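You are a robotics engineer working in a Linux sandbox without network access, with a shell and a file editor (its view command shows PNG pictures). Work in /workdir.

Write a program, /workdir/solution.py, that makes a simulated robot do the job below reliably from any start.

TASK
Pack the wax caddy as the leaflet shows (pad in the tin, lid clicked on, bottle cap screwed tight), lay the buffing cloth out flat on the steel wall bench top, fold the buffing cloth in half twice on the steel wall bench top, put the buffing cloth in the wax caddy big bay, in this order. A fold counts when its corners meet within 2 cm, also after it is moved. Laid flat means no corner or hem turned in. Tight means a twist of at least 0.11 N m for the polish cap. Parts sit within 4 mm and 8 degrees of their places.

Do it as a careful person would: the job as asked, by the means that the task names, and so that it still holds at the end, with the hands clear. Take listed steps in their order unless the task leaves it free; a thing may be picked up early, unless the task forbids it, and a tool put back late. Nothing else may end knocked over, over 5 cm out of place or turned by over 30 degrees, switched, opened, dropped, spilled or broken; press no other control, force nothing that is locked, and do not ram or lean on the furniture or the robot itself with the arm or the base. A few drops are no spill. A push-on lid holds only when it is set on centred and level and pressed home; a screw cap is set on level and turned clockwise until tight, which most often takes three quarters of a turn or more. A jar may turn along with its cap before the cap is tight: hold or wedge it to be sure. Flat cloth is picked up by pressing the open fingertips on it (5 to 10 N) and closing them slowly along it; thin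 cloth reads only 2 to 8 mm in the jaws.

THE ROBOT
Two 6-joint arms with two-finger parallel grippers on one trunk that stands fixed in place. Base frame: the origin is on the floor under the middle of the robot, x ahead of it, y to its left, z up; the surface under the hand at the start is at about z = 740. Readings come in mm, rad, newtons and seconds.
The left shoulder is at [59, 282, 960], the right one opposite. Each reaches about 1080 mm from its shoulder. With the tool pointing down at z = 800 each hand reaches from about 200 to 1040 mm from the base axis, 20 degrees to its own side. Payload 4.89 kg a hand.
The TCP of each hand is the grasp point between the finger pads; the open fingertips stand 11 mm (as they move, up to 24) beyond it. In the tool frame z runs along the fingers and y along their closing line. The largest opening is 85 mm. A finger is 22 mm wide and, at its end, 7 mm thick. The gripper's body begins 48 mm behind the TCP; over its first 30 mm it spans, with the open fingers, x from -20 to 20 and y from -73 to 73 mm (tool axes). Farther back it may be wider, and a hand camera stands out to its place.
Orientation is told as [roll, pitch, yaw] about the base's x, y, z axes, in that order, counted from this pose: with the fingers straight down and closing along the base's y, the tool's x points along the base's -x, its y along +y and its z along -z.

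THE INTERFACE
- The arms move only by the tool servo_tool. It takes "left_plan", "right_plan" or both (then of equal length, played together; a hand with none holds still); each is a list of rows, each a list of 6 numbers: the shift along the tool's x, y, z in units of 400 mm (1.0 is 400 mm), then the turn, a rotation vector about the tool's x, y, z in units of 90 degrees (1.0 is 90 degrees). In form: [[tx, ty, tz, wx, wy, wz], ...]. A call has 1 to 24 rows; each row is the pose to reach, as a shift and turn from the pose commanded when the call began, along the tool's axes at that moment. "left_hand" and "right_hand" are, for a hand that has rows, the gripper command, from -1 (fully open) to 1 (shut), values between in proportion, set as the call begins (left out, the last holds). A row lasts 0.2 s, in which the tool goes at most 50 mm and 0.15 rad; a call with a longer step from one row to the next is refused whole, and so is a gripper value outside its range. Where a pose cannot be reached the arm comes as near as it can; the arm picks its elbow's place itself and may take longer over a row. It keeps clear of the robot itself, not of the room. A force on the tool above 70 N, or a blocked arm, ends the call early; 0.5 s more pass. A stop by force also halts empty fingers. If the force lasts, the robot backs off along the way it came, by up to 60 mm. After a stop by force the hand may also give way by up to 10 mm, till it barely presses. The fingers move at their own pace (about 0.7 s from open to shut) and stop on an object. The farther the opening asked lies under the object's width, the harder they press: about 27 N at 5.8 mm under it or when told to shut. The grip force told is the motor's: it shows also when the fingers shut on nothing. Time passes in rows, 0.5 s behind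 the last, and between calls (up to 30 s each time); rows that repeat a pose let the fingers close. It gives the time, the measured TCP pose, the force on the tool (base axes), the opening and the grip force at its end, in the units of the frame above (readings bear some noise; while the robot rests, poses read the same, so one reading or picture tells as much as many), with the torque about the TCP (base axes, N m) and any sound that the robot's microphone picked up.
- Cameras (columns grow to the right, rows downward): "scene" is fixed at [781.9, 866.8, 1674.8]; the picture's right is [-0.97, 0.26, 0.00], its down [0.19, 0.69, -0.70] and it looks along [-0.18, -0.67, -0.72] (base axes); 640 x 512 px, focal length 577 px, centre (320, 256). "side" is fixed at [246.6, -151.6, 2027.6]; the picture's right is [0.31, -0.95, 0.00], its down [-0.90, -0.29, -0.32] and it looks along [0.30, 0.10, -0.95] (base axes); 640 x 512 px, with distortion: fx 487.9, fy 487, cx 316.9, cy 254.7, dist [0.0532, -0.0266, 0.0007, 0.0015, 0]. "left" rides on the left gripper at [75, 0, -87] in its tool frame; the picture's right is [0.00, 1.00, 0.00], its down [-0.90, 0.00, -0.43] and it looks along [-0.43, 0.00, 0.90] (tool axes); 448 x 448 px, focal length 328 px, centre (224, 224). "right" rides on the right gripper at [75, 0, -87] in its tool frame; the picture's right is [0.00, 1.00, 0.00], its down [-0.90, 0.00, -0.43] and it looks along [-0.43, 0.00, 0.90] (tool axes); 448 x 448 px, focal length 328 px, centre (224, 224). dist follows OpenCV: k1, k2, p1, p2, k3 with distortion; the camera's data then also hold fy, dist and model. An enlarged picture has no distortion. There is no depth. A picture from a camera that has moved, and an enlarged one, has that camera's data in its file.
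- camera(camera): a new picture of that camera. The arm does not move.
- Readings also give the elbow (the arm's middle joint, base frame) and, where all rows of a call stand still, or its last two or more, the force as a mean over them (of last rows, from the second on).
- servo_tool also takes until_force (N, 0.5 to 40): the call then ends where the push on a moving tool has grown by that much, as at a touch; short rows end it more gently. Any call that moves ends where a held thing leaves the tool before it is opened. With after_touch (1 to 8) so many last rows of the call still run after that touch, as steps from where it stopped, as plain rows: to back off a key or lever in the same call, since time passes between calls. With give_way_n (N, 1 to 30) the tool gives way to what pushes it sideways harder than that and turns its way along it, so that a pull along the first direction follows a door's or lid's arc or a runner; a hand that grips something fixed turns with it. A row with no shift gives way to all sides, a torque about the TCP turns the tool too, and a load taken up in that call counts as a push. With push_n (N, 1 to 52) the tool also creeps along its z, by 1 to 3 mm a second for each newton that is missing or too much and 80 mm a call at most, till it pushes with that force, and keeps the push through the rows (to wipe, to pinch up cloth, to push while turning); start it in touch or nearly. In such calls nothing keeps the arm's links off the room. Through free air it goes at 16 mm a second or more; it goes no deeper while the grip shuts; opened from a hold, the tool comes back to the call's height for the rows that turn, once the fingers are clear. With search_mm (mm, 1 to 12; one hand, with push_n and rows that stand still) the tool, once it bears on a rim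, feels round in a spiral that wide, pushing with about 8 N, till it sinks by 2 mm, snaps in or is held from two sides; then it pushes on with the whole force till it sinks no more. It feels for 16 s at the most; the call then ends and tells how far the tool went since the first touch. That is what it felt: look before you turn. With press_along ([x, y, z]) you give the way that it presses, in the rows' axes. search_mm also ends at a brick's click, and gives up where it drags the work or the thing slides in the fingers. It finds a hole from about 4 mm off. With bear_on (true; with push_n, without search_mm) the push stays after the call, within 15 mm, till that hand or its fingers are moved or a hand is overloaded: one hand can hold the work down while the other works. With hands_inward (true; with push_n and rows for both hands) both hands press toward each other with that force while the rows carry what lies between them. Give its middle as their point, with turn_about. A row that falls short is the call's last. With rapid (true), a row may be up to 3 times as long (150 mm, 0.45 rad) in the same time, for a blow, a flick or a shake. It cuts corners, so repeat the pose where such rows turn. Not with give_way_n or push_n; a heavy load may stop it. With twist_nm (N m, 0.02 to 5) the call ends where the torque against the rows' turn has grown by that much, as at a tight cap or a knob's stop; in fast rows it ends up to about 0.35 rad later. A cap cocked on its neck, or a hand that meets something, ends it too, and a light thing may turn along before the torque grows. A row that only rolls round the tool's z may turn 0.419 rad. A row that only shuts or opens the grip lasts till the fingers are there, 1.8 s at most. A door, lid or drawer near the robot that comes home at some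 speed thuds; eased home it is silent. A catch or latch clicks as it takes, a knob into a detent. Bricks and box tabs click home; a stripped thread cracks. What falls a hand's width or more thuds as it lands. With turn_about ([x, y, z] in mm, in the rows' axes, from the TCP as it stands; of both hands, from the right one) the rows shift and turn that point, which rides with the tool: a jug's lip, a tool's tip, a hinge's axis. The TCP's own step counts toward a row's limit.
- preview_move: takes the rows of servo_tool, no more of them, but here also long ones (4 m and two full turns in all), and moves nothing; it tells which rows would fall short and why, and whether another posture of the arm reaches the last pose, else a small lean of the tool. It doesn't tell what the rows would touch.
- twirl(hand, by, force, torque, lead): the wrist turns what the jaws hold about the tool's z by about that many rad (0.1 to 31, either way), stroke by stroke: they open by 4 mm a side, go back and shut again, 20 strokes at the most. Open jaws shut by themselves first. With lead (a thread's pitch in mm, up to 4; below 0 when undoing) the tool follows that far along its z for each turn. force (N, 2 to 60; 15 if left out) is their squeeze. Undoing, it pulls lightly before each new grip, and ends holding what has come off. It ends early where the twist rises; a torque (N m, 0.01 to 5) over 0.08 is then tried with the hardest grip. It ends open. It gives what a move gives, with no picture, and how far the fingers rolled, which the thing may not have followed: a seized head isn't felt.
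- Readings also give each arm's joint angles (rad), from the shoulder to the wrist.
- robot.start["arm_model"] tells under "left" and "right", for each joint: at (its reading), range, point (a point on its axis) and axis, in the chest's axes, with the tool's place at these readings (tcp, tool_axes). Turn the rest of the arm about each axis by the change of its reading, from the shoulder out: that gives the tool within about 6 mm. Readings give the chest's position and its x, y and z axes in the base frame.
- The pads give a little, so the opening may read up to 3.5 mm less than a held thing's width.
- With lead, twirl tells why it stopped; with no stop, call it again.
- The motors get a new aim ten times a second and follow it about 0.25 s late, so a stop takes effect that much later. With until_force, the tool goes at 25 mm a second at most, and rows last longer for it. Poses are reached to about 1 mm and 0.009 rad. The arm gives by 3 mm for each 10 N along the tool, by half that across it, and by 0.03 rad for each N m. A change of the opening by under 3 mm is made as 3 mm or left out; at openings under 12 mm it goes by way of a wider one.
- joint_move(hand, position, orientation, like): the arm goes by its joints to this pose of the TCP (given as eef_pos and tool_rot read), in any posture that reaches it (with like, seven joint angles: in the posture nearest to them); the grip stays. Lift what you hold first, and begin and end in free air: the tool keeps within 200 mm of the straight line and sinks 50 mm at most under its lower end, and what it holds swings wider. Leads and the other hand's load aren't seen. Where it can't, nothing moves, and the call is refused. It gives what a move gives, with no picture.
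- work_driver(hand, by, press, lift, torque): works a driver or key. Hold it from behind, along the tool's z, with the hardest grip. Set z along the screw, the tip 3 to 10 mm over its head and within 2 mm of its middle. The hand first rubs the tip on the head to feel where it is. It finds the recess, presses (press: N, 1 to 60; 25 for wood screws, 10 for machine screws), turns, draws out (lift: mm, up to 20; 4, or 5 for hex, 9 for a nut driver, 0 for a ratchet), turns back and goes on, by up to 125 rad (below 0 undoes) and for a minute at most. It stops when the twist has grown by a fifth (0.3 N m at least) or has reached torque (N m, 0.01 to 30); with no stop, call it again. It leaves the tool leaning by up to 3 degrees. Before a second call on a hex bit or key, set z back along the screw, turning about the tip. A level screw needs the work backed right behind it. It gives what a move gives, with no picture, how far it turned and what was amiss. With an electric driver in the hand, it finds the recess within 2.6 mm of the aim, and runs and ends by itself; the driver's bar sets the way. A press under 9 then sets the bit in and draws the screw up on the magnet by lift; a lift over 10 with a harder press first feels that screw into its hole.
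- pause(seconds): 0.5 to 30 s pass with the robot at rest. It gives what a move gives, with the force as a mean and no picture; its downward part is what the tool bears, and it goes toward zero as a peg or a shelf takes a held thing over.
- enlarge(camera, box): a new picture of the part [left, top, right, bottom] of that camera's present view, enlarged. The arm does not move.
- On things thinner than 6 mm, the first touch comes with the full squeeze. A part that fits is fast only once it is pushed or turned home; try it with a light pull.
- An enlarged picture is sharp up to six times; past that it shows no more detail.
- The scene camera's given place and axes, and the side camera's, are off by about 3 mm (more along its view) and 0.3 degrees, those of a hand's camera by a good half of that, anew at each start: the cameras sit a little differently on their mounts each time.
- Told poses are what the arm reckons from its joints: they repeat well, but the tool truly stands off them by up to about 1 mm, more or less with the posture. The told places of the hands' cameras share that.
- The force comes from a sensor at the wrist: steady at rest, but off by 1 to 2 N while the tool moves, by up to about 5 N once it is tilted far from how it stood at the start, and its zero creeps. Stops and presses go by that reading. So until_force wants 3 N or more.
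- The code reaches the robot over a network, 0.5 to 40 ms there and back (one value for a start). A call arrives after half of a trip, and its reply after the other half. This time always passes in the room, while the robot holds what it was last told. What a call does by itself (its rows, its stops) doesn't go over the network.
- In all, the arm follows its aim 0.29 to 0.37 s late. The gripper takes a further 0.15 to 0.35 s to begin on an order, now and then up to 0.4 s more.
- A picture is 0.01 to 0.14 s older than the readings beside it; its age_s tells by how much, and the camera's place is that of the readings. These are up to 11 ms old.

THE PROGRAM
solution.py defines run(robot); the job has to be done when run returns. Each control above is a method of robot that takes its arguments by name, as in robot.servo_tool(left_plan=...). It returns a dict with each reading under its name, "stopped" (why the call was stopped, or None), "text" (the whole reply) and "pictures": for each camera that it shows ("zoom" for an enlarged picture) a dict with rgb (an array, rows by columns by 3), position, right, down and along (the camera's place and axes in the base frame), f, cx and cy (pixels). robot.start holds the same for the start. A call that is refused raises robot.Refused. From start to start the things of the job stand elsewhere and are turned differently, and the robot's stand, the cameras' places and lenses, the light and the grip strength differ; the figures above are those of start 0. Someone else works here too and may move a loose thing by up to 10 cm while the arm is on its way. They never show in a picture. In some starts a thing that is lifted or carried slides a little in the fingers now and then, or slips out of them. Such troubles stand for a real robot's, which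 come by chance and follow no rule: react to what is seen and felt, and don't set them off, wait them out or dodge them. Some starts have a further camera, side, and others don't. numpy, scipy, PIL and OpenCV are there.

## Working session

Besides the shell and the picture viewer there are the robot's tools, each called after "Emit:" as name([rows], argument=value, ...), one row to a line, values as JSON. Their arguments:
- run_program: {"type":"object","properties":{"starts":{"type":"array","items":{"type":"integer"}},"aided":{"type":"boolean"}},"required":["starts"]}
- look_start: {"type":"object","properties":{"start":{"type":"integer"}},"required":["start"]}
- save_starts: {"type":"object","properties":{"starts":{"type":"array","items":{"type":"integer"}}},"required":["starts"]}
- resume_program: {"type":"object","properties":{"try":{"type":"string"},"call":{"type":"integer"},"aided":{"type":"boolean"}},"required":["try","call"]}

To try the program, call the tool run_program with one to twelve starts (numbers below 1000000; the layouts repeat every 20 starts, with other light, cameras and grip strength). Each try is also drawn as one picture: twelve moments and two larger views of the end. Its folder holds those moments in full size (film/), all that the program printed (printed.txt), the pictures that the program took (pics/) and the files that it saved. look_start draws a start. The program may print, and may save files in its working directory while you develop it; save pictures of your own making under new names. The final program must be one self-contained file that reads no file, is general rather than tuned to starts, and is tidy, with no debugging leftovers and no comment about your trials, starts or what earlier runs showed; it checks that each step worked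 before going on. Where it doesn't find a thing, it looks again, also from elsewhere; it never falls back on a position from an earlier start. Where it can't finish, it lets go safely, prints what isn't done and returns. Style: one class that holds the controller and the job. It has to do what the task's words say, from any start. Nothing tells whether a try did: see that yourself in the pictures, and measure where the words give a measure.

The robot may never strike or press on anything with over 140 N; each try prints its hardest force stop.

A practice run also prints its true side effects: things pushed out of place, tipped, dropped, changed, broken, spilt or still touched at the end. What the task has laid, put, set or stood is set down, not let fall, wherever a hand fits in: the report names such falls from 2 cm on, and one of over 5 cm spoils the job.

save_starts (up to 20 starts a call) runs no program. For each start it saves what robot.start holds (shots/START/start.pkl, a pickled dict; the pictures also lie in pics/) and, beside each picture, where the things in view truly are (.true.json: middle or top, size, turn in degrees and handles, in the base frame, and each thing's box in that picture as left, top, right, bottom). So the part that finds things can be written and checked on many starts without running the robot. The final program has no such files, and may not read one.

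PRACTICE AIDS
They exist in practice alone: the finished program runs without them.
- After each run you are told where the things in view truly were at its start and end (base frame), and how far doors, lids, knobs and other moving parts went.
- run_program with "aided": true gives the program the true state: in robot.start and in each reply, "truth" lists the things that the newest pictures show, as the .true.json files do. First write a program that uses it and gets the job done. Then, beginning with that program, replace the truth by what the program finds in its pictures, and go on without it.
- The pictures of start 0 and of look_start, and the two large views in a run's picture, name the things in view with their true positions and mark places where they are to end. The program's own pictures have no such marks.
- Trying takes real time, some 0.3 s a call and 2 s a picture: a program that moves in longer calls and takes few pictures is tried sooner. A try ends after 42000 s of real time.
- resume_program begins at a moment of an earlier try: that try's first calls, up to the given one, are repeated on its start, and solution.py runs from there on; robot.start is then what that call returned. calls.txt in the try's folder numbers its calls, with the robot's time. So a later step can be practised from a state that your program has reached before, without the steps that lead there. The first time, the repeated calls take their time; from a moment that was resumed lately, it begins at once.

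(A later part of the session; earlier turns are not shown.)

```bash
cd /workdir && ls && ls src exps && wc -l src/* && cat mk.sh
```

```text
__pycache__
cv1.py
exp.py
exps
lay.py
lg.py
m1.png
m2.png
mk.sh
mock.py
montage.py
off.py
pics
runs
shots
show_truth.py
solution.py
src
start0
t_corner.py
t_fit.py
t_fit2.py
t_survey.py
tools.py
v
exps:
base.py
fold2_carry.py
head2.py
pack_aided.py
v2.py

src:
00_head.py
10_motion.py
20_camera.py
30_scene.py
40_pack.py
50_outline.py
dev.py
   46 src/00_head.py
  161 src/10_motion.py
   75 src/20_camera.py
  157 src/30_scene.py
  276 src/40_pack.py
   48 src/50_outline.py
   37 src/dev.py
  800 total
#!/bin/bash
cd /workdir
if [ -n "$1" ]; then cat src/[0-8]*.py src/dev.py $1 > solution.py; else cat src/[0-9]*.py | grep -v '# dev$' > solution.py; fi
python3 -m py_compile solution.py && date
```

```bash
cd /workdir && cat src/00_head.py src/10_motion.py src/20_camera.py
```

```text
from collections import namedtuple

import cv2
import numpy as np
from scipy import ndimage
from scipy.optimize import least_squares
from scipy.spatial.transform import Rotation

HANDS = ("left", "right")
OTHER = {"left": "right", "right": "left"}
SIDE = {"left": 1, "right": -1}
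ARM_BASE = {"left": np.array([60.0, 420.0]), "right": np.array([60.0, -420.0])}
PARKED = {"left": (400.0, 540.0), "right": (400.0, -390.0)}
REACH = 800.0
DOWN = np.diag([-1.0, 1.0, -1.0])
LENS = np.array([75.0, 0.0, -87.0])
TABLE = 740.0
QUARTER = np.pi / 2

# bite: how high over its foot the fingertips take a part. well, mouth, seat: where it goes,
# the height at which its foot enters and the height at which it rests. yaw: of the hand there.
Part = namedtuple("Part", "width height bite well mouth seat yaw")
PARTS = {
    "tin": Part(56, 38, 21, "big well", 760, 744, 0.8),
    "pad": Part(44, 16, 6.5, "big well", 782, 778, 0.8),
    "lid": Part(58, 24, 8, "big well", 782, 775.5, 0.8),
    "bottle": Part(38, 89, 40, "middle well", 760, 744, -QUARTER),
    "cap": Part(25, 17, 4, "middle well", 833, 827, 2.55),
    "brush": Part(27, 76, 32, "small well", 760, 744, -QUARTER),
}
# What a thing shows from above: a circle's radius, the colour in it, and its depth under the top.
CIRCLES = {
    "tin": (26, "yellow", 0), "pad": (21.7, "orange", 0), "filled tin": (26, "orange", 0), "lid": (28.5, "dark", 0),
    "bottle": (18.6, "white", 19), "cap": (12.3, "green", 0), "brush": (12.7, "dark", 6),
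    "big well": (29, "bluish", 0), "middle well": (20.2, "bluish", 0), "small well": (14.2, "bluish", 0),
}
# Places in the caddy, from its middle, along its long side and to the left of that.
CADDY = {"big well": (110, 67), "middle well": (110, -10.5), "small well": (110, -75), "bay": (-39, 0)}

CLOTH = 297.0
Corner = namedtuple("Corner", "xy inward index doubt")


class Unfinished(Exception):
    """A step could not be done."""


class WaxKitJob:
    """Controller and job. A pose is [x, y, z, roll, pitch, yaw] in the base frame (mm, rad)."""

    def __init__(self, robot):
        self.robot = robot
        self.state = dict(robot.start)
        self.loose = {}
        self.packed = []
        self.caddy = {}
        self.leaflet = None
        self.cloth = None
        self.lens_error = {hand: np.zeros(2) for hand in HANDS}

    # ------------------------------------------------------------------ readings

    def note(self, reply):
        self.state.update(reply)
        return reply

    def pose(self, hand):
        """The measured pose, its yaw counted within the range of the last joint."""
        roll, pitch, yaw = self.state[hand + "_tool_rot"]
        heading = -SIDE[hand] * self.state[hand + "_joint angles"][0]
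        return np.array([*self.state[hand + "_eef_pos"], roll, pitch, heading + self.wrap(yaw - heading)])

    def force(self, hand):
        return np.array(self.state[hand + "_contact_force"])

    def opening(self, hand):
        return self.state[hand + "_opening"]

    # ------------------------------------------------------------------ geometry

    @staticmethod
    def wrap(angle, period=2 * np.pi):
        return (angle + period / 2) % period - period / 2

    @staticmethod
    def unit(vector):
        return np.asarray(vector, float) / max(np.linalg.norm(vector), 1e-9)

    @staticmethod
    def turned(vectors, angle):
        return np.asarray(vectors, float) @ [[np.cos(angle), np.sin(angle)], [-np.sin(angle), np.cos(angle)]]

    @staticmethod
    def bearing(vector):
        return np.arctan2(vector[1], vector[0])

    @staticmethod
    def axes(pose):
        return Rotation.from_euler("xyz", pose[3:]).as_matrix() @ DOWN

    @staticmethod
    def at(xy, z, yaw):
        return np.array([xy[0], xy[1], z, 0.0, 0.0, yaw])

    @staticmethod
    def tip(opening):
        """How far the fingertips stand beyond the TCP at this opening."""
        return 24.3 - 57.15 + np.sqrt(57.15 ** 2 - (opening / 2 - 6) ** 2)

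    @staticmethod
    def heading(hand, xy):
        """The yaw at which the last joint is in the middle of its range when the hand is at xy."""
        ray = np.asarray(xy[:2]) - ARM_BASE[hand]
        return np.arctan2(ray[1], ray[0]) + SIDE[hand] * np.arcsin(min(1.0, 134 / np.linalg.norm(ray)))

    @staticmethod
    def stretch(hand, xy):
        return np.linalg.norm(np.asarray(xy[:2]) - ARM_BASE[hand])

    # -------------------------------------------------------------------- motion

    def play(self, tracks, grips=None, **options):
        """Runs equally long lists of poses, one for each hand that moves."""
        for hand, width in (grips or {}).items():
            options[hand + "_hand"] = float(np.clip(1 - width / 42.5, -1, 1))
        done, total = 0, len(next(iter(tracks.values())))
        while True:
            starts = {hand: self.pose(hand) for hand in tracks}
            count = min(24, total - done)
            while count > 1 and any(abs(t[done + count - 1][5] - starts[h][5]) > 3.0 for h, t in tracks.items()):
                count -= 1
            for hand, track in tracks.items():
                back = self.axes(starts[hand]).T
                options[hand + "_plan"] = [
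                    [*map(float, back @ (pose[:3] - starts[hand][:3]) / 400),
                     *map(float, Rotation.from_matrix(back @ self.axes(pose)).as_rotvec() / QUARTER)]
                    for pose in track[done:done + count]]
            reply = self.note(self.robot.servo_tool(**options))
            done += count
            if done == total or reply["stopped"]:
                return reply
            tracks = self.bridged(tracks, done, options.get("rapid", False))
            total = len(next(iter(tracks.values())))

    def bridged(self, tracks, done, rapid):
        """The tracks with rows added where a hand lags too far behind its next row."""
        rows = self.between({h: self.pose(h) for h in tracks}, {h: t[done] for h, t in tracks.items()},
                            140 if rapid else 48, 0.42 if rapid else 0.14)
        return {hand: track[:done] + rows[hand] + track[done + 1:] for hand, track in tracks.items()}

    @staticmethod
    def between(starts, ends, step, turn):
        count = max(max(np.linalg.norm((ends[h] - starts[h])[:3]) / step,
                        np.linalg.norm((ends[h] - starts[h])[3:]) / turn) for h in starts)
        count = max(1, int(np.ceil(count)))
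        return {h: list(np.linspace(starts[h], ends[h], count + 1)[1:]) for h in starts}

    def follow(self, paths, step=45.0, turn=0.14, hold=0, grips=None, **options):
        """Moves one or both hands through their waypoints in straight lines."""
        tracks = {hand: [] for hand in paths}
        last = {hand: self.pose(hand) for hand in paths}
        for index in range(max(map(len, paths.values()))):
            ends = {hand: np.array(path[min(index, len(path) - 1)], float) for hand, path in paths.items()}
            for hand, rows in self.between(last, ends, step, turn).items():
                tracks[hand] += rows
            last = ends
        return self.play({h: t + [t[-1]] * hold for h, t in tracks.items()}, grips, **options)

    def move(self, hand, *poses, grip=None, **options):
        return self.follow({hand: poses}, grips=None if grip is None else {hand: grip}, **options)

    def fly(self, paths, grips=None):
        """A brisk move of empty hands through free air."""
        return self.follow(paths, step=90.0, turn=0.36, hold=1, grips=grips, rapid=True)

    def stand(self, grips, rows=1, **options):
        """Sets the grip of hands that stand still."""
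        return self.play({hand: [self.pose(hand)] * rows for hand in grips}, grips, **options)

    def raised(self, hand, z):
        pose = self.pose(hand)
        pose[2] = max(pose[2], z)
        return pose

    def detour(self, hand, goal, z):
        """Waypoints up to height z, round the leaflet and on to the goal."""
        start = self.raised(hand, z)
        over = np.array([*goal[:2], max(z, goal[2]), *goal[3:]])
        way = [start, over, goal]
        if self.leaflet is not None and abs(start[1] - goal[1]) > 30:
            front, (right, left) = self.leaflet[:, 0].min() - 75, self.leaflet[:, 1]
            if min(start[1], goal[1]) < left + 100 and max(start[1], goal[1]) > right - 100:
                way[1:1] = [np.array([min(pose[0], front), *pose[1:]]) for pose in (start, over)]
        kept = [self.pose(hand)]
        for pose in way[:-1]:
            if min(np.abs(pose - other).max() for other in (kept[-1], goal)) > 3:
                kept.append(pose)
        return kept[1:] + [goal]

    def travel(self, hand, goal, grip=None):
        """Takes an empty hand over everything that stands on the bench."""
        self.fly({hand: self.detour(hand, goal, 890)}, None if grip is None else {hand: grip})

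    def park(self, hand):
        goal = self.at(PARKED[hand], 1040, 0.0)
        if np.linalg.norm((self.pose(hand) - goal)[:3]) > 20:
            self.travel(hand, goal)

    # ------------------------------------------------------------------- cameras

    def picture(self, hand, around=None, half=None):
        """A hand camera's whole view, the open fingers blanked; or half (mm) each side of a point, enlarged."""
        if around is None:
            pic = self.note(self.robot.camera(camera=hand))["pictures"][hand]
            image = pic["rgb"].astype(np.float32)
            image[262:, :125] = image[262:, 325:] = image[425:] = np.nan
            return {**pic, "image": image}
        pose = self.pose(hand)
        axes = self.axes(pose)
        lens = {"position": pose[:3] + axes @ LENS, "right": axes[:, 1], "down": axes @ [-0.902, 0, -0.431],
                "along": axes @ [-0.431, 0, 0.902], "f": 328, "cx": 224, "cy": 224}
        size = np.clip(half * 328 / ((np.asarray(around) - lens["position"]) @ lens["along"]), 38, 223)
        middle = np.clip(self.project(lens, around), size, 448 - size)
        box = [int(round(edge)) for edge in (*(middle - size), *(middle + size))]
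        pic = self.note(self.robot.enlarge(camera=hand, box=box))["pictures"]["zoom"]
        return {**pic, "image": pic["rgb"].astype(np.float32)}

    def eye(self, xy, height, offset=(0, 0)):
        """The pose in which the camera, so high over the bench and so far aside, sees xy clear of the fingers."""
        pose = np.array([0, 0, 0, -np.arctan2(offset[1], height), 0.235 + np.arctan2(offset[0], height), 0])
        pose[:3] = [xy[0] + offset[0], xy[1] + offset[1], TABLE + height] - self.axes(pose) @ LENS
        return pose

    def overhead(self, xy, z, yaw):
        """The upright pose in which the camera stands over a point of the level z."""
        return self.at(xy + self.turned([LENS[0] - 10, 0], yaw), z + 190 + LENS[2], yaw)

    @staticmethod
    def project(pic, points):
        """Pixel coordinates (column, row) of points of the base frame."""
        ray = np.asarray(points, float) - pic["position"]
        depth = np.maximum(ray @ pic["along"], 1e-3)
        return np.stack([pic["cx"] + pic["f"] * (ray @ pic["right"]) / depth,
                         pic["cy"] + pic["f"] * (ray @ pic["down"]) / depth], -1) - 0.5

    @staticmethod
    def grid(low, high, pitch):
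        return np.moveaxis(np.mgrid[low[0]:high[0]:pitch, low[1]:high[1]:pitch], 0, -1)

    def sample(self, pic, points, z):
        """The colours at these points of the level z; NaN where the picture does not show them."""
        pixels = self.project(pic, np.concatenate([points, np.full((*points.shape[:-1], 1), z)], -1))
        return cv2.remap(pic["image"], pixels.astype(np.float32), None, cv2.INTER_LINEAR, borderValue=[np.nan] * 3)

    @staticmethod
    def tint(colours, name):
        """How clearly colours are of this kind: 0.5 is the border, 0 and 1 are sure."""
        red, green, blue = np.moveaxis(colours, -1, 0)
        top = np.maximum(np.maximum(red, green), blue) + 10
        excess = {
            "yellow": lambda: np.minimum(np.minimum(red, green) - blue - 0.18 * top, green - 0.7 * red) / top,
            "orange": lambda: np.minimum(red - blue - 0.45 * top, 0.75 * red - green) / top,
            "green": lambda: (green - np.maximum(red, blue)) / top - 0.08,
            "blue": lambda: np.minimum(blue - red - 0.2 * top, green - red) / top,
            "purple": lambda: (np.minimum(red, blue) - green) * 3 / (red + green + blue + 30) - 0.17,
            "bluish": lambda: (blue - red) / top + 0.02,
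            "dark": lambda: np.minimum((150 - top) / 400, np.minimum(red - green, red - blue) / top + 0.15),
            "white": lambda: np.minimum((top - 125) / 400, np.minimum(red, blue) / top - 0.54),
        }[name]()
        return np.clip(0.5 + 5 * excess, 0, 1)

    @staticmethod
    def mean_seen(layers, fewest=1):
        """The mean over the views that show a point; 0 where too few of them do."""
        seen = np.isfinite(layers).sum(0)
        return np.nansum(layers, 0) / np.maximum(seen, 1) * (seen >= fewest)

    @staticmethod
    def outline(mask):
        """The border of the largest patch of a mask, as array indices."""
        borders = cv2.findContours(mask.astype(np.uint8), cv2.RETR_EXTERNAL, cv2.CHAIN_APPROX_NONE)[0]
        return max(borders, key=cv2.contourArea)[:, 0, ::-1] if borders else np.zeros((0, 2), int)
```

```bash
cd /workdir && cat src/30_scene.py src/40_pack.py
```

```text
    # ------------------------------------------------- finding the parts and the caddy

    @staticmethod
    def roundness(colours, radius):
        """For each point of a plan, how much of the circle round it (radius in cells) is an edge."""
        shade = cv2.GaussianBlur(np.log(colours + 25), (0, 0), 0.8)
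        along_x, along_y = np.gradient(shade, axis=(0, 1))
        strength = (along_x ** 2 + along_y ** 2).sum(-1) + 0.004
        fields = [(along_x ** 2 - along_y ** 2).sum(-1) / strength, 2 * (along_x * along_y).sum(-1) / strength]
        x, y = np.mgrid[-int(radius + 4):int(radius + 4) + 1, -int(radius + 4):int(radius + 4) + 1]
        ring = np.exp(-(np.hypot(x, y) - radius) ** 2 / 2)
        kernels = [ring * wave(2 * np.arctan2(y, x)) / ring.sum() for wave in (np.cos, np.sin)]
        return sum(cv2.filter2D(np.nan_to_num(field), -1, kernel) for field, kernel in zip(fields, kernels))

    def likeness(self, pic, name, points, z, pitch):
        """For each point, how well the circle of this thing, seen at height z, fits there."""
        radius, colour = CIRCLES[name][:2]
        colours = self.sample(pic, points, z)
        size = 2 * int(0.55 * radius / pitch) + 1
        inside = cv2.blur(np.nan_to_num(self.tint(colours, colour)), (size, size))
        hidden = cv2.blur(np.isnan(colours[..., 0]).astype(np.float32), (2 * size, 2 * size)) > 0.12
        return np.where(hidden, np.nan, self.roundness(colours, radius / pitch) * inside)

    def find_part(self, views, name, low, high):
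        """Where several views agree that the part stands, or None."""
        points = self.grid(low, high, 1.8)
        z = TABLE + PARTS[name].height - CIRCLES[name][2]
        score = self.mean_seen([self.likeness(pic, name, points, z, 1.8) for pic in views], 2)
        for other, xy in self.loose.items():
            if other != name:
                score[np.linalg.norm(points - xy, axis=-1) < PARTS[other].width / 2 + 12] = 0
        back = self.turned(self.unit(self.leaflet[1] - self.leaflet[0]), -QUARTER)
        score[((points - self.leaflet[0]) @ back > 0) & (points[..., 1] < self.leaflet[1, 1] + 20)] = 0
        self.last = score, points  # dev
        return points.reshape(-1, 2)[score.argmax()] if score.max() > (0.28 if name == "bottle" else 0.4) else None

    def find_caddy(self, views):
        points = self.grid((300, -750), (1050, 50), 2.0)
        blue = self.mean_seen([self.tint(self.sample(pic, points, 770), "blue") for pic in views])
        border = points[tuple(self.outline(cv2.blur(blue, (3, 3)) > 0.6).T)]
        if len(border) < 300:
            return False
        middle, sides, angle = cv2.minAreaRect(border.astype(np.float32))
        self.last = sides  # dev
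        angle = self.wrap(np.radians(angle) + QUARTER * (sides[0] < sides[1]), np.pi)
        if np.abs(np.sort(sides) - (222, 300)).max() > 14:
            return False
        self.caddy = {name: middle + self.turned(place, angle) for name, place in CADDY.items()}
        return True

    def find_leaflet(self, views):
        """The lower edge of the leaflet: a line 420 mm long on the bench, brighter behind than before."""
        best = 0.3
        for angle in np.radians(np.arange(-16, 17, 2)):
            points = self.turned(self.grid((-230, -600), (230, 600), 3.0), angle) + (800, 0)
            steps = []
            for pic in views:
                colours = self.sample(pic, points, TABLE + 1)
                behind, before = np.roll(colours, -2, 0), np.roll(colours, 2, 0)
                rise = np.log((behind[..., 0] + 25) / (before[..., 0] + 25))
                steps.append(np.tanh(8 * rise) * self.tint(behind, "white"))
            score = cv2.blur(self.mean_seen(steps, 2), (140, 2))[4:-4, 70:-70]
            if score.max() > best:
                best, middle = score.max(), points[4:-4, 70:-70].reshape(-1, 2)[score.argmax()]
                self.leaflet = middle + self.turned([[0, -210], [0, 210]], angle)
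        self.last = best  # dev
        return best > 0.3

    def find_heap(self, views):
        points = self.grid((200, -600), (1050, 700), 2.0)
        purple = self.mean_seen([self.tint(self.sample(pic, points, TABLE + 10), "purple") for pic in views])
        border = points[tuple(self.outline(purple > 0.4).T)]
        if len(border) > 100:
            self.cloth = border
        return len(border) > 100

    def fit_circle(self, pic, name, xy, z):
        """The middle and radius of the thing's circle near xy in a close picture, or None."""
        radius = CIRCLES[name][0]
        points = self.grid(xy - radius - 22, xy + radius + 22, 0.7)
        score = np.nan_to_num(self.likeness(pic, name, points, z, 0.7))
        score[np.linalg.norm(points - xy, axis=-1) > 16] = 0
        self.last = score.max()  # dev
        if score.max() < 0.15:
            return None
        circle = np.array([*points.reshape(-1, 2)[score.argmax()], radius])
        rays = np.stack([wave(np.linspace(0, 2 * np.pi, 120, endpoint=False)) for wave in (np.cos, np.sin)], -1)
        for band in (1.8, 1.0):
            radii = circle[2] + np.arange(-band - 0.6, band + 0.6, 0.1)
            shade = np.log(self.sample(pic, circle[:2] + rays[:, None] * radii[:, None], z) + 25)
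            slope = np.linalg.norm(ndimage.gaussian_filter(shade, (0.7, 1.5, 0), (0, 1, 0)), axis=-1)[:, 6:-6]
            seen = np.isfinite(slope).all(1)
            edge = circle[:2] + rays[seen] * radii[6:-6][slope[seen].argmax(1), None]
            circle = least_squares(lambda c: np.linalg.norm(edge - c[:2], axis=1) - c[2], circle,
                                   loss="cauchy", f_scale=0.2).x
        return circle

    def centre(self, hand, name, xy, top):
        """Measures where a round thing under the hand's camera is; None if it is not there."""
        self.note(self.robot.pause(seconds=0.5))
        z = top - CIRCLES[name][2]
        circle = self.fit_circle(self.picture(hand, [*xy, z], 52), name, xy, z)
        self.log("centre", name, xy, circle, round(float(self.last), 2), self.true_at(name))  # dev
        if circle is None:
            return None
        return circle[:2] - self.turned(self.lens_error[hand], self.pose(hand)[5])

    def calibrate(self):
        """Finds how the right camera sits: its error changes sign when the hand turns half round."""
        seen = []
        for yaw in (QUARTER, -QUARTER):
            self.travel("right", self.overhead(self.caddy["middle well"], 760, yaw))
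            seen.append(self.centre("right", "middle well", self.caddy["middle well"], 760))
        if any(xy is None for xy in seen) or np.linalg.norm(seen[0] - seen[1]) > 12:
            return False
        self.lens_error["right"] += self.turned((seen[0] - seen[1]) / 2, -QUARTER)
        self.shift_caddy((seen[0] + seen[1]) / 2 - self.caddy["middle well"])
        return True

    def shift_caddy(self, shift):
        self.caddy = {name: xy + shift for name, xy in self.caddy.items()}

    def survey(self, names):
        """Looks over the whole bench with both hand cameras for the fixed things and these parts."""
        for height in (520, 470, 580):
            self.fly({hand: self.detour(hand, self.at(PARKED[hand], 1100, 0.0), 900) for hand in HANDS},
                     dict.fromkeys(HANDS, 85))
            views = []
            for x, y in ((420, 480), (680, 480), (680, 320), (420, 320), (420, 140), (680, 140)):
                self.fly({"left": [self.eye((x, y), height, (-40, 0))],
                          "right": [self.eye((x, y - 530), height, (-40, 0))]})
                views += [self.picture(hand) for hand in HANDS]
            if self.find_caddy(views) and self.find_leaflet(views) and self.find_heap(views):
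                break
        else:
            raise Unfinished("the caddy, the leaflet or the cloth was not found")
        for name in names:
            self.update_part(views, name, (230, -560), (920, 640))
        self.log("survey", self.caddy["bay"], self.leaflet.ravel(), self.loose)  # dev

    def update_part(self, views, name, low, high):
        xy = self.find_part(views, name, low, high)
        self.loose.pop(name, None)
        if xy is not None:
            self.loose[name] = xy

    def look_again(self, hand, name):
        """Looks from three sides for a part that is not where it was thought to be."""
        self.say("look again " + name, [hand])  # dev
        xy = self.loose[name]
        views = []
        for offset in ((-170, 0), (-70, -110), (-70, 110)):
            self.travel(hand, self.eye(xy, 440, offset), 85)
            views.append(self.picture(hand))
        self.update_part(views, name, xy - 200, xy + 200)
        self.log("found", self.loose.get(name), self.T.get(TRUE[name]))  # dev

    # ------------------------------------------------------------ handling parts

    def obstacles(self, skip=None):
        """Upright cylinders (x, y, radius, top) round what stands on the bench."""
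        found = [[*xy, PARTS[name].width / 2, TABLE + PARTS[name].height]
                 for name, xy in self.loose.items() if name != skip]
        found += [[*self.caddy[part.well], part.width / 2, part.seat + part.height]
                  for part in map(PARTS.get, self.packed)]
        found += [[*xy, 8, TABLE + 35] for xy in self.cloth[::8]]
        found += [[*(self.caddy["bay"] + (x, y)), 8, 770]
                  for x in range(-105, 186, 29) for y in range(-105, 106, 21) if abs(x) > 104 or abs(y) > 104]
        back = self.turned(self.unit(self.leaflet[1] - self.leaflet[0]), -QUARTER)
        found += [[*(foot + back * depth), 8, TABLE + 20 + depth * 2.75]
                  for foot in np.linspace(*self.leaflet, 30) for depth in range(0, 100, 12)]
        return np.array(found)

    def gaps(self, pose, opening, obstacles, load=None):
        """The level and the upright gaps between the parts of an upright hand and the obstacles."""
        hand = [[0, 0, 42, 48], [-80, 0, 28, 62], [42, 0, 22, 62], [0, 0, 65, 150]]
        for side in (-1, 1):
            hand += [[0, side * (opening / 2 + 2), 11, -24], [0, side * (opening / 2 + 13), 14, 12],
                     [0, side * (40 + opening / 6), 20, 35]]
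        if load:
            hand.append([0, 0, PARTS[load].width / 2, -self.grip_height(load, 0)])
        hand = np.array(hand, float)
        apart = np.linalg.norm(pose[:2] + self.turned(hand[:, None, :2], pose[5]) - obstacles[:, :2], axis=2)
        return apart - hand[:, 2:3] - obstacles[:, 2], pose[2] + hand[:, 3:] - obstacles[:, 3]

    def free_pose(self, hand, pose_at, opening, skip, wish):
        """Of the poses that pose_at gives for each yaw, one that is clear, in reach and near the wished yaw."""
        obstacles = self.obstacles(skip)

        def merit(pose):
            return (min(25, np.maximum(*self.gaps(pose, opening, obstacles)).min()) - 3 * abs(pose[5] - wish)
                    - max(0, self.stretch(hand, pose) - REACH - 30)
                    - 100 * max(0, abs(pose[5] - self.heading(hand, pose)) - 2.6))
        return max((pose_at(yaw) for yaw in np.radians(np.arange(-135, 136, 15))), key=merit)

    def holds(self, hand, name):
        return abs(self.opening(hand) - PARTS[name].width + 2) < 4.5

    def grip_height(self, name, foot):
        return foot + PARTS[name].bite + self.tip(PARTS[name].width)

    def pick(self, hand, name):
        """Takes a part from where it was last seen; False if it is not there or not held."""
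        part = PARTS[name]
        top, opening = TABLE + part.height, part.width + 16
        wish = -QUARTER if hand == "right" else self.heading(hand, self.loose[name])
        view = self.free_pose(hand, lambda yaw: self.overhead(self.loose[name], top, yaw), opening, name, wish)
        self.travel(hand, view, opening)
        xy = self.centre(hand, name, self.loose[name], top)
        if xy is None:
            return False
        self.loose[name] = xy
        height = self.grip_height(name, TABLE)
        grasp = self.free_pose(hand, lambda yaw: self.at(xy, height, yaw), opening, name, view[5])
        self.move(hand, self.at(xy, view[2], grasp[5]), self.at(xy, top + 15 + self.tip(opening), grasp[5]), hold=1)
        z = top - CIRCLES[name][2]
        if self.fit_circle(self.picture(hand, [*xy, z], 52), name, xy, z) is None:
            return False
        self.move(hand, grasp, step=5, until_force=5)
        if self.pose(hand)[2] > grasp[2] + 5:
            return False
        self.stand({hand: 0})
        self.say("gripped " + name + self.in_hand(hand, name), [hand])  # dev
        if self.holds(hand, name):
            self.move(hand, self.raised(hand, grasp[2] + 14), step=10)
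        else:
            self.stand({hand: opening})
        return self.holds(hand, name)

    def carry(self, hand, name, goal):
        """Brings the held part to the goal, no higher than what is in the way asks; False if it is lost."""
        corners = [self.pose(hand), *self.detour(hand, goal, 0)]
        path = np.array([row for start, end in zip(corners, corners[1:])
                         for row in [start, *self.between({hand: start}, {hand: end}, 30, 0.3)[hand][:-1]]] + [goal])
        obstacles = self.obstacles(name)
        needed = []
        for pose in path:
            level, upright = self.gaps(self.at(pose, 0, pose[5]), PARTS[name].width, obstacles, name)
            needed.append(np.max(18 - upright[level < 18], initial=self.grip_height(name, TABLE + 14)))
        needed[-1] = max(needed[-1], goal[2])
        rows = np.arange(len(path))
        path[:, 2] = (np.array(needed) - 20 * np.maximum(0, np.abs(rows - rows[:, None]) - 1)).max(1)
        reply = self.move(hand, *path, goal, step=40, turn=0.32, hold=1, rapid=True)
        self.say("carried %s top %d" % (name, path[:, 2].max()), [hand])  # dev
        self.loose[name] = self.pose(hand)[:2]
        return self.holds(hand, name) and not reply["stopped"]

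    def lower(self, hand, pose):
        """Sinks gently toward the pose till the held part bears; tells how far above the pose that is."""
        self.move(hand, pose - [0, 0, 3, 0, 0, 0], step=2.5, until_force=4)
        self.say("lowered gap %.1f" % (self.pose(hand)[2] - pose[2]), [hand])  # dev
        return self.pose(hand)[2] - pose[2]

    def let_go(self, hand, name, margin=6):
        """Takes the load off the held part, opens a little and rises."""
        load = self.force(hand)[2]
        if load > 6:
            self.move(hand, self.pose(hand) + [0, 0, 0.3 * (load - 3), 0, 0, 0])
        self.stand({hand: PARTS[name].width + margin})
        self.move(hand, self.pose(hand) + [0, 0, PARTS[name].height - PARTS[name].bite + 12, 0, 0, 0], step=15)

    def free_spot(self, name):
        """A clear place on the bench that both hands reach."""
        obstacles = self.obstacles(name)

        def merit(xy):
            gap = (np.linalg.norm(obstacles[:, :2] - xy, axis=1) - obstacles[:, 2]).min()
            return (min(gap, 115) - 0.05 * np.linalg.norm(xy - self.loose[name]) - max(0, 340 - xy[0])
                    - sum(max(0, self.stretch(hand, xy) - REACH + 110) for hand in HANDS))
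        return max(self.caddy["bay"] + self.grid((-270, 215), (60, 520), 15).reshape(-1, 2), key=merit)

    def set_down(self, hand, name):
        """Stands the held part on a clear place of the bench."""
        spot = self.free_spot(name)
        rest = self.free_pose(hand, lambda yaw: self.at(spot, self.grip_height(name, TABLE), yaw),
                              PARTS[name].width + 10, name, self.pose(hand)[5])
        if self.carry(hand, name, rest + [0, 0, 16, 0, 0, 0]):
            self.lower(hand, rest)
            self.let_go(hand, name, 10)
        elif self.holds(hand, name):
            raise Unfinished(f"the hand was stopped while it carried the {name}")
        else:
            self.look_again(hand, name)

    def uncover(self, xy):
        """Draws the cloth a little away from a point."""
        middle = self.cloth.mean(0)
        away = self.unit(middle - xy)
        yaw = self.wrap(self.bearing(away), np.pi)
        self.park("right")
        if self.pinch({"left": (middle + 15 * away, yaw)}, 40):
            self.move("left", self.raised("left", 785), self.at(middle + 80 * away, 785, yaw), step=15)
            self.stand({"left": 45})
        self.move("left", self.raised("left", 880))

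    def fetch(self, name):
        """Ends with the part in the right hand; the left one brings it nearer if need be."""
        for _ in range(9):
            if name not in self.loose:
                self.survey([name])
            xy = self.loose.get(name, self.cloth.mean(0) - 100)
            if name not in self.loose or np.linalg.norm(self.cloth - xy, axis=1).min() < PARTS[name].width / 2 + 2:
                self.log("uncover", name, xy)  # dev
                self.uncover(xy)
                self.loose.pop(name, None)
                continue
            hand = "right" if self.stretch("right", xy) < REACH else "left"
            self.park(OTHER[hand])
            if not self.pick(hand, name):
                self.look_again(hand, name)
            elif hand == "left":
                self.set_down(hand, name)
            else:
                return
        raise Unfinished(f"the {name} could not be found or picked up")

    # ------------------------------------------------------------------- packing

    def sag(self, name):
        """How far the held part has slid down in the fingers, felt on the floor of the bay."""
        floor = self.at(self.caddy["bay"], self.grip_height(name, 744), self.pose("right")[5])
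        self.move("right", self.pose("right") + [0, 0, 25, 0, 0, 0], step=15)
        return self.lower("right", floor) if self.carry("right", name, floor + [0, 0, 18, 0, 0, 0]) else 0.0

    def insert(self, name):
        """Puts the part that the right hand holds into its seat and keeps hold of it."""
        part, sag = PARTS[name], None
        below = {"pad": "tin", "lid": "filled tin", "cap": "bottle"}.get(name, part.well)
        for _ in range(2):
            if not self.carry("right", name, self.overhead(self.caddy[part.well], part.mouth, -QUARTER)):
                return False
            xy = self.centre("right", below, self.caddy[part.well], part.mouth)
            if xy is None:
                return False
            self.shift_caddy(xy - self.caddy[part.well])
            seat = self.at(xy, self.grip_height(name, part.seat) + (sag or 0), part.yaw)
            view = self.pose("right")
            self.move("right", self.at(view, view[2], part.yaw), self.at(xy, view[2], part.yaw),
                      seat + [0, 0, part.mouth - part.seat + 14, 0, 0, 0], step=30, turn=0.3, hold=1, rapid=True)
            gap = self.lower("right", seat)
            on_rim = part.mouth - part.seat - 3.5
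            if not self.holds("right", name) or gap < max(on_rim, 3) or name == "pad" and gap < 9:
                return self.holds("right", name)
            if sag is None and on_rim < 8:
                sag = max(0.0, self.sag(name))
                continue
            self.play({"right": [self.pose("right")] * 2}, push_n=10, search_mm=4)
            self.say("searched gap %.1f" % (self.pose("right")[2] - seat[2]), ["right"])  # dev
            return self.holds("right", name) and self.pose("right")[2] - seat[2] < max(on_rim, 3)
        return False

    def sits(self, name):
        """Tells whether the part is seen in its place."""
        part = PARTS[name]
        top = part.seat + part.height
        self.fly({"right": [self.raised("right", 880), self.at(self.caddy[part.well] - (0, 65), 880, self.pose("right")[5]),
                            self.overhead(self.caddy[part.well], top, -QUARTER)]})
        xy = self.centre("right", name, self.caddy[part.well], top)
        return xy is not None and np.linalg.norm(xy - self.caddy[part.well]) < 7

    def pack(self, name):
        for _ in range(4):
            self.fetch(name)
            if not self.insert(name):
                if self.holds("right", name):
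                    self.move("right", self.pose("right") + [0, 0, 25, 0, 0, 0], step=15)
                    self.set_down("right", name)
                    self.survey([name])
                else:
                    self.look_again("right", name)
                continue
            if name == "cap":
                self.screw(self.pose("right")[5] - self.heading("right", self.pose("right")) + 2.6, 7)
            self.let_go("right", name)
            if self.sits(name):
                self.packed.append(name)
                del self.loose[name]
                return
            self.look_again("right", name)
        raise Unfinished(f"the {name} would not go into its place")

    def touch_top(self, name, top, yaw):
        """Rests the shut fingertips of the right hand on the top of a packed part."""
        xy, view = self.caddy[PARTS[name].well], self.pose("right")
        self.fly({"right": [self.at(view, max(view[2], top + 45), yaw), self.at(xy, top + 45, yaw)]}, {"right": 0})
        self.move("right", self.at(xy, top + 33, yaw))
        self.move("right", self.at(xy, top + 20, yaw), step=2.5, until_force=4)

    def press_lid(self):
        """Presses the lid till it clicks; a lid that takes the hardest push and lies low is home too."""
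        self.touch_top("lid", 800, PARTS["lid"].yaw)
        for push in (30, 48):
            clicked = "heard: snap" in self.stand({"right": 0}, rows=6, push_n=push)["text"]
            self.say("pressed lid", ["right"])  # dev
            if clicked:
                break
        low = self.pose("right")[2] < 824
        self.move("right", self.raised("right", 860), step=10)
        if not (clicked or low):
            raise Unfinished("the lid did not click on")

    def screw(self, by, push):
        """Turns the pressing right hand clockwise, easing off what pushes it sideways; gives the twist."""
        ease = np.clip(0.15 * self.force("right")[:2], -1.5, 1.5)
        self.move("right", self.pose("right") + [*ease, 0, 0, 0, -by], push_n=push)
        self.log("screwed %.2f" % self.pose("right")[5], self.state["right_wrist_torque"][2], self.force("right"))  # dev
        return self.state["right_wrist_torque"][2]

    def tighten_cap(self):
        """Turns the started cap with the fingertips, whose push keeps the bottle from turning along."""
        for _ in range(3):
            self.touch_top("cap", 841, self.heading("right", self.caddy["middle well"]) + 2.7)
            self.stand({"right": 0}, rows=3, push_n=48)
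            twists = [0.0]
            while len(twists) < 14 and sum(twists[-2:]) < 0.36:
                twists.append(self.screw(0.41, 48))
            self.move("right", self.raised("right", 890), step=10)
            if sum(twists[-2:]) >= 0.36:
                return
        raise Unfinished("the cap did not come tight")

    def pack_caddy(self):
        self.survey(PARTS)
        if not self.calibrate():
            self.survey([])
            self.calibrate()
        for name in PARTS:
            self.pack(name)
            if name == "lid":
                self.press_lid()
            if name == "cap":
                self.tighten_cap()
```

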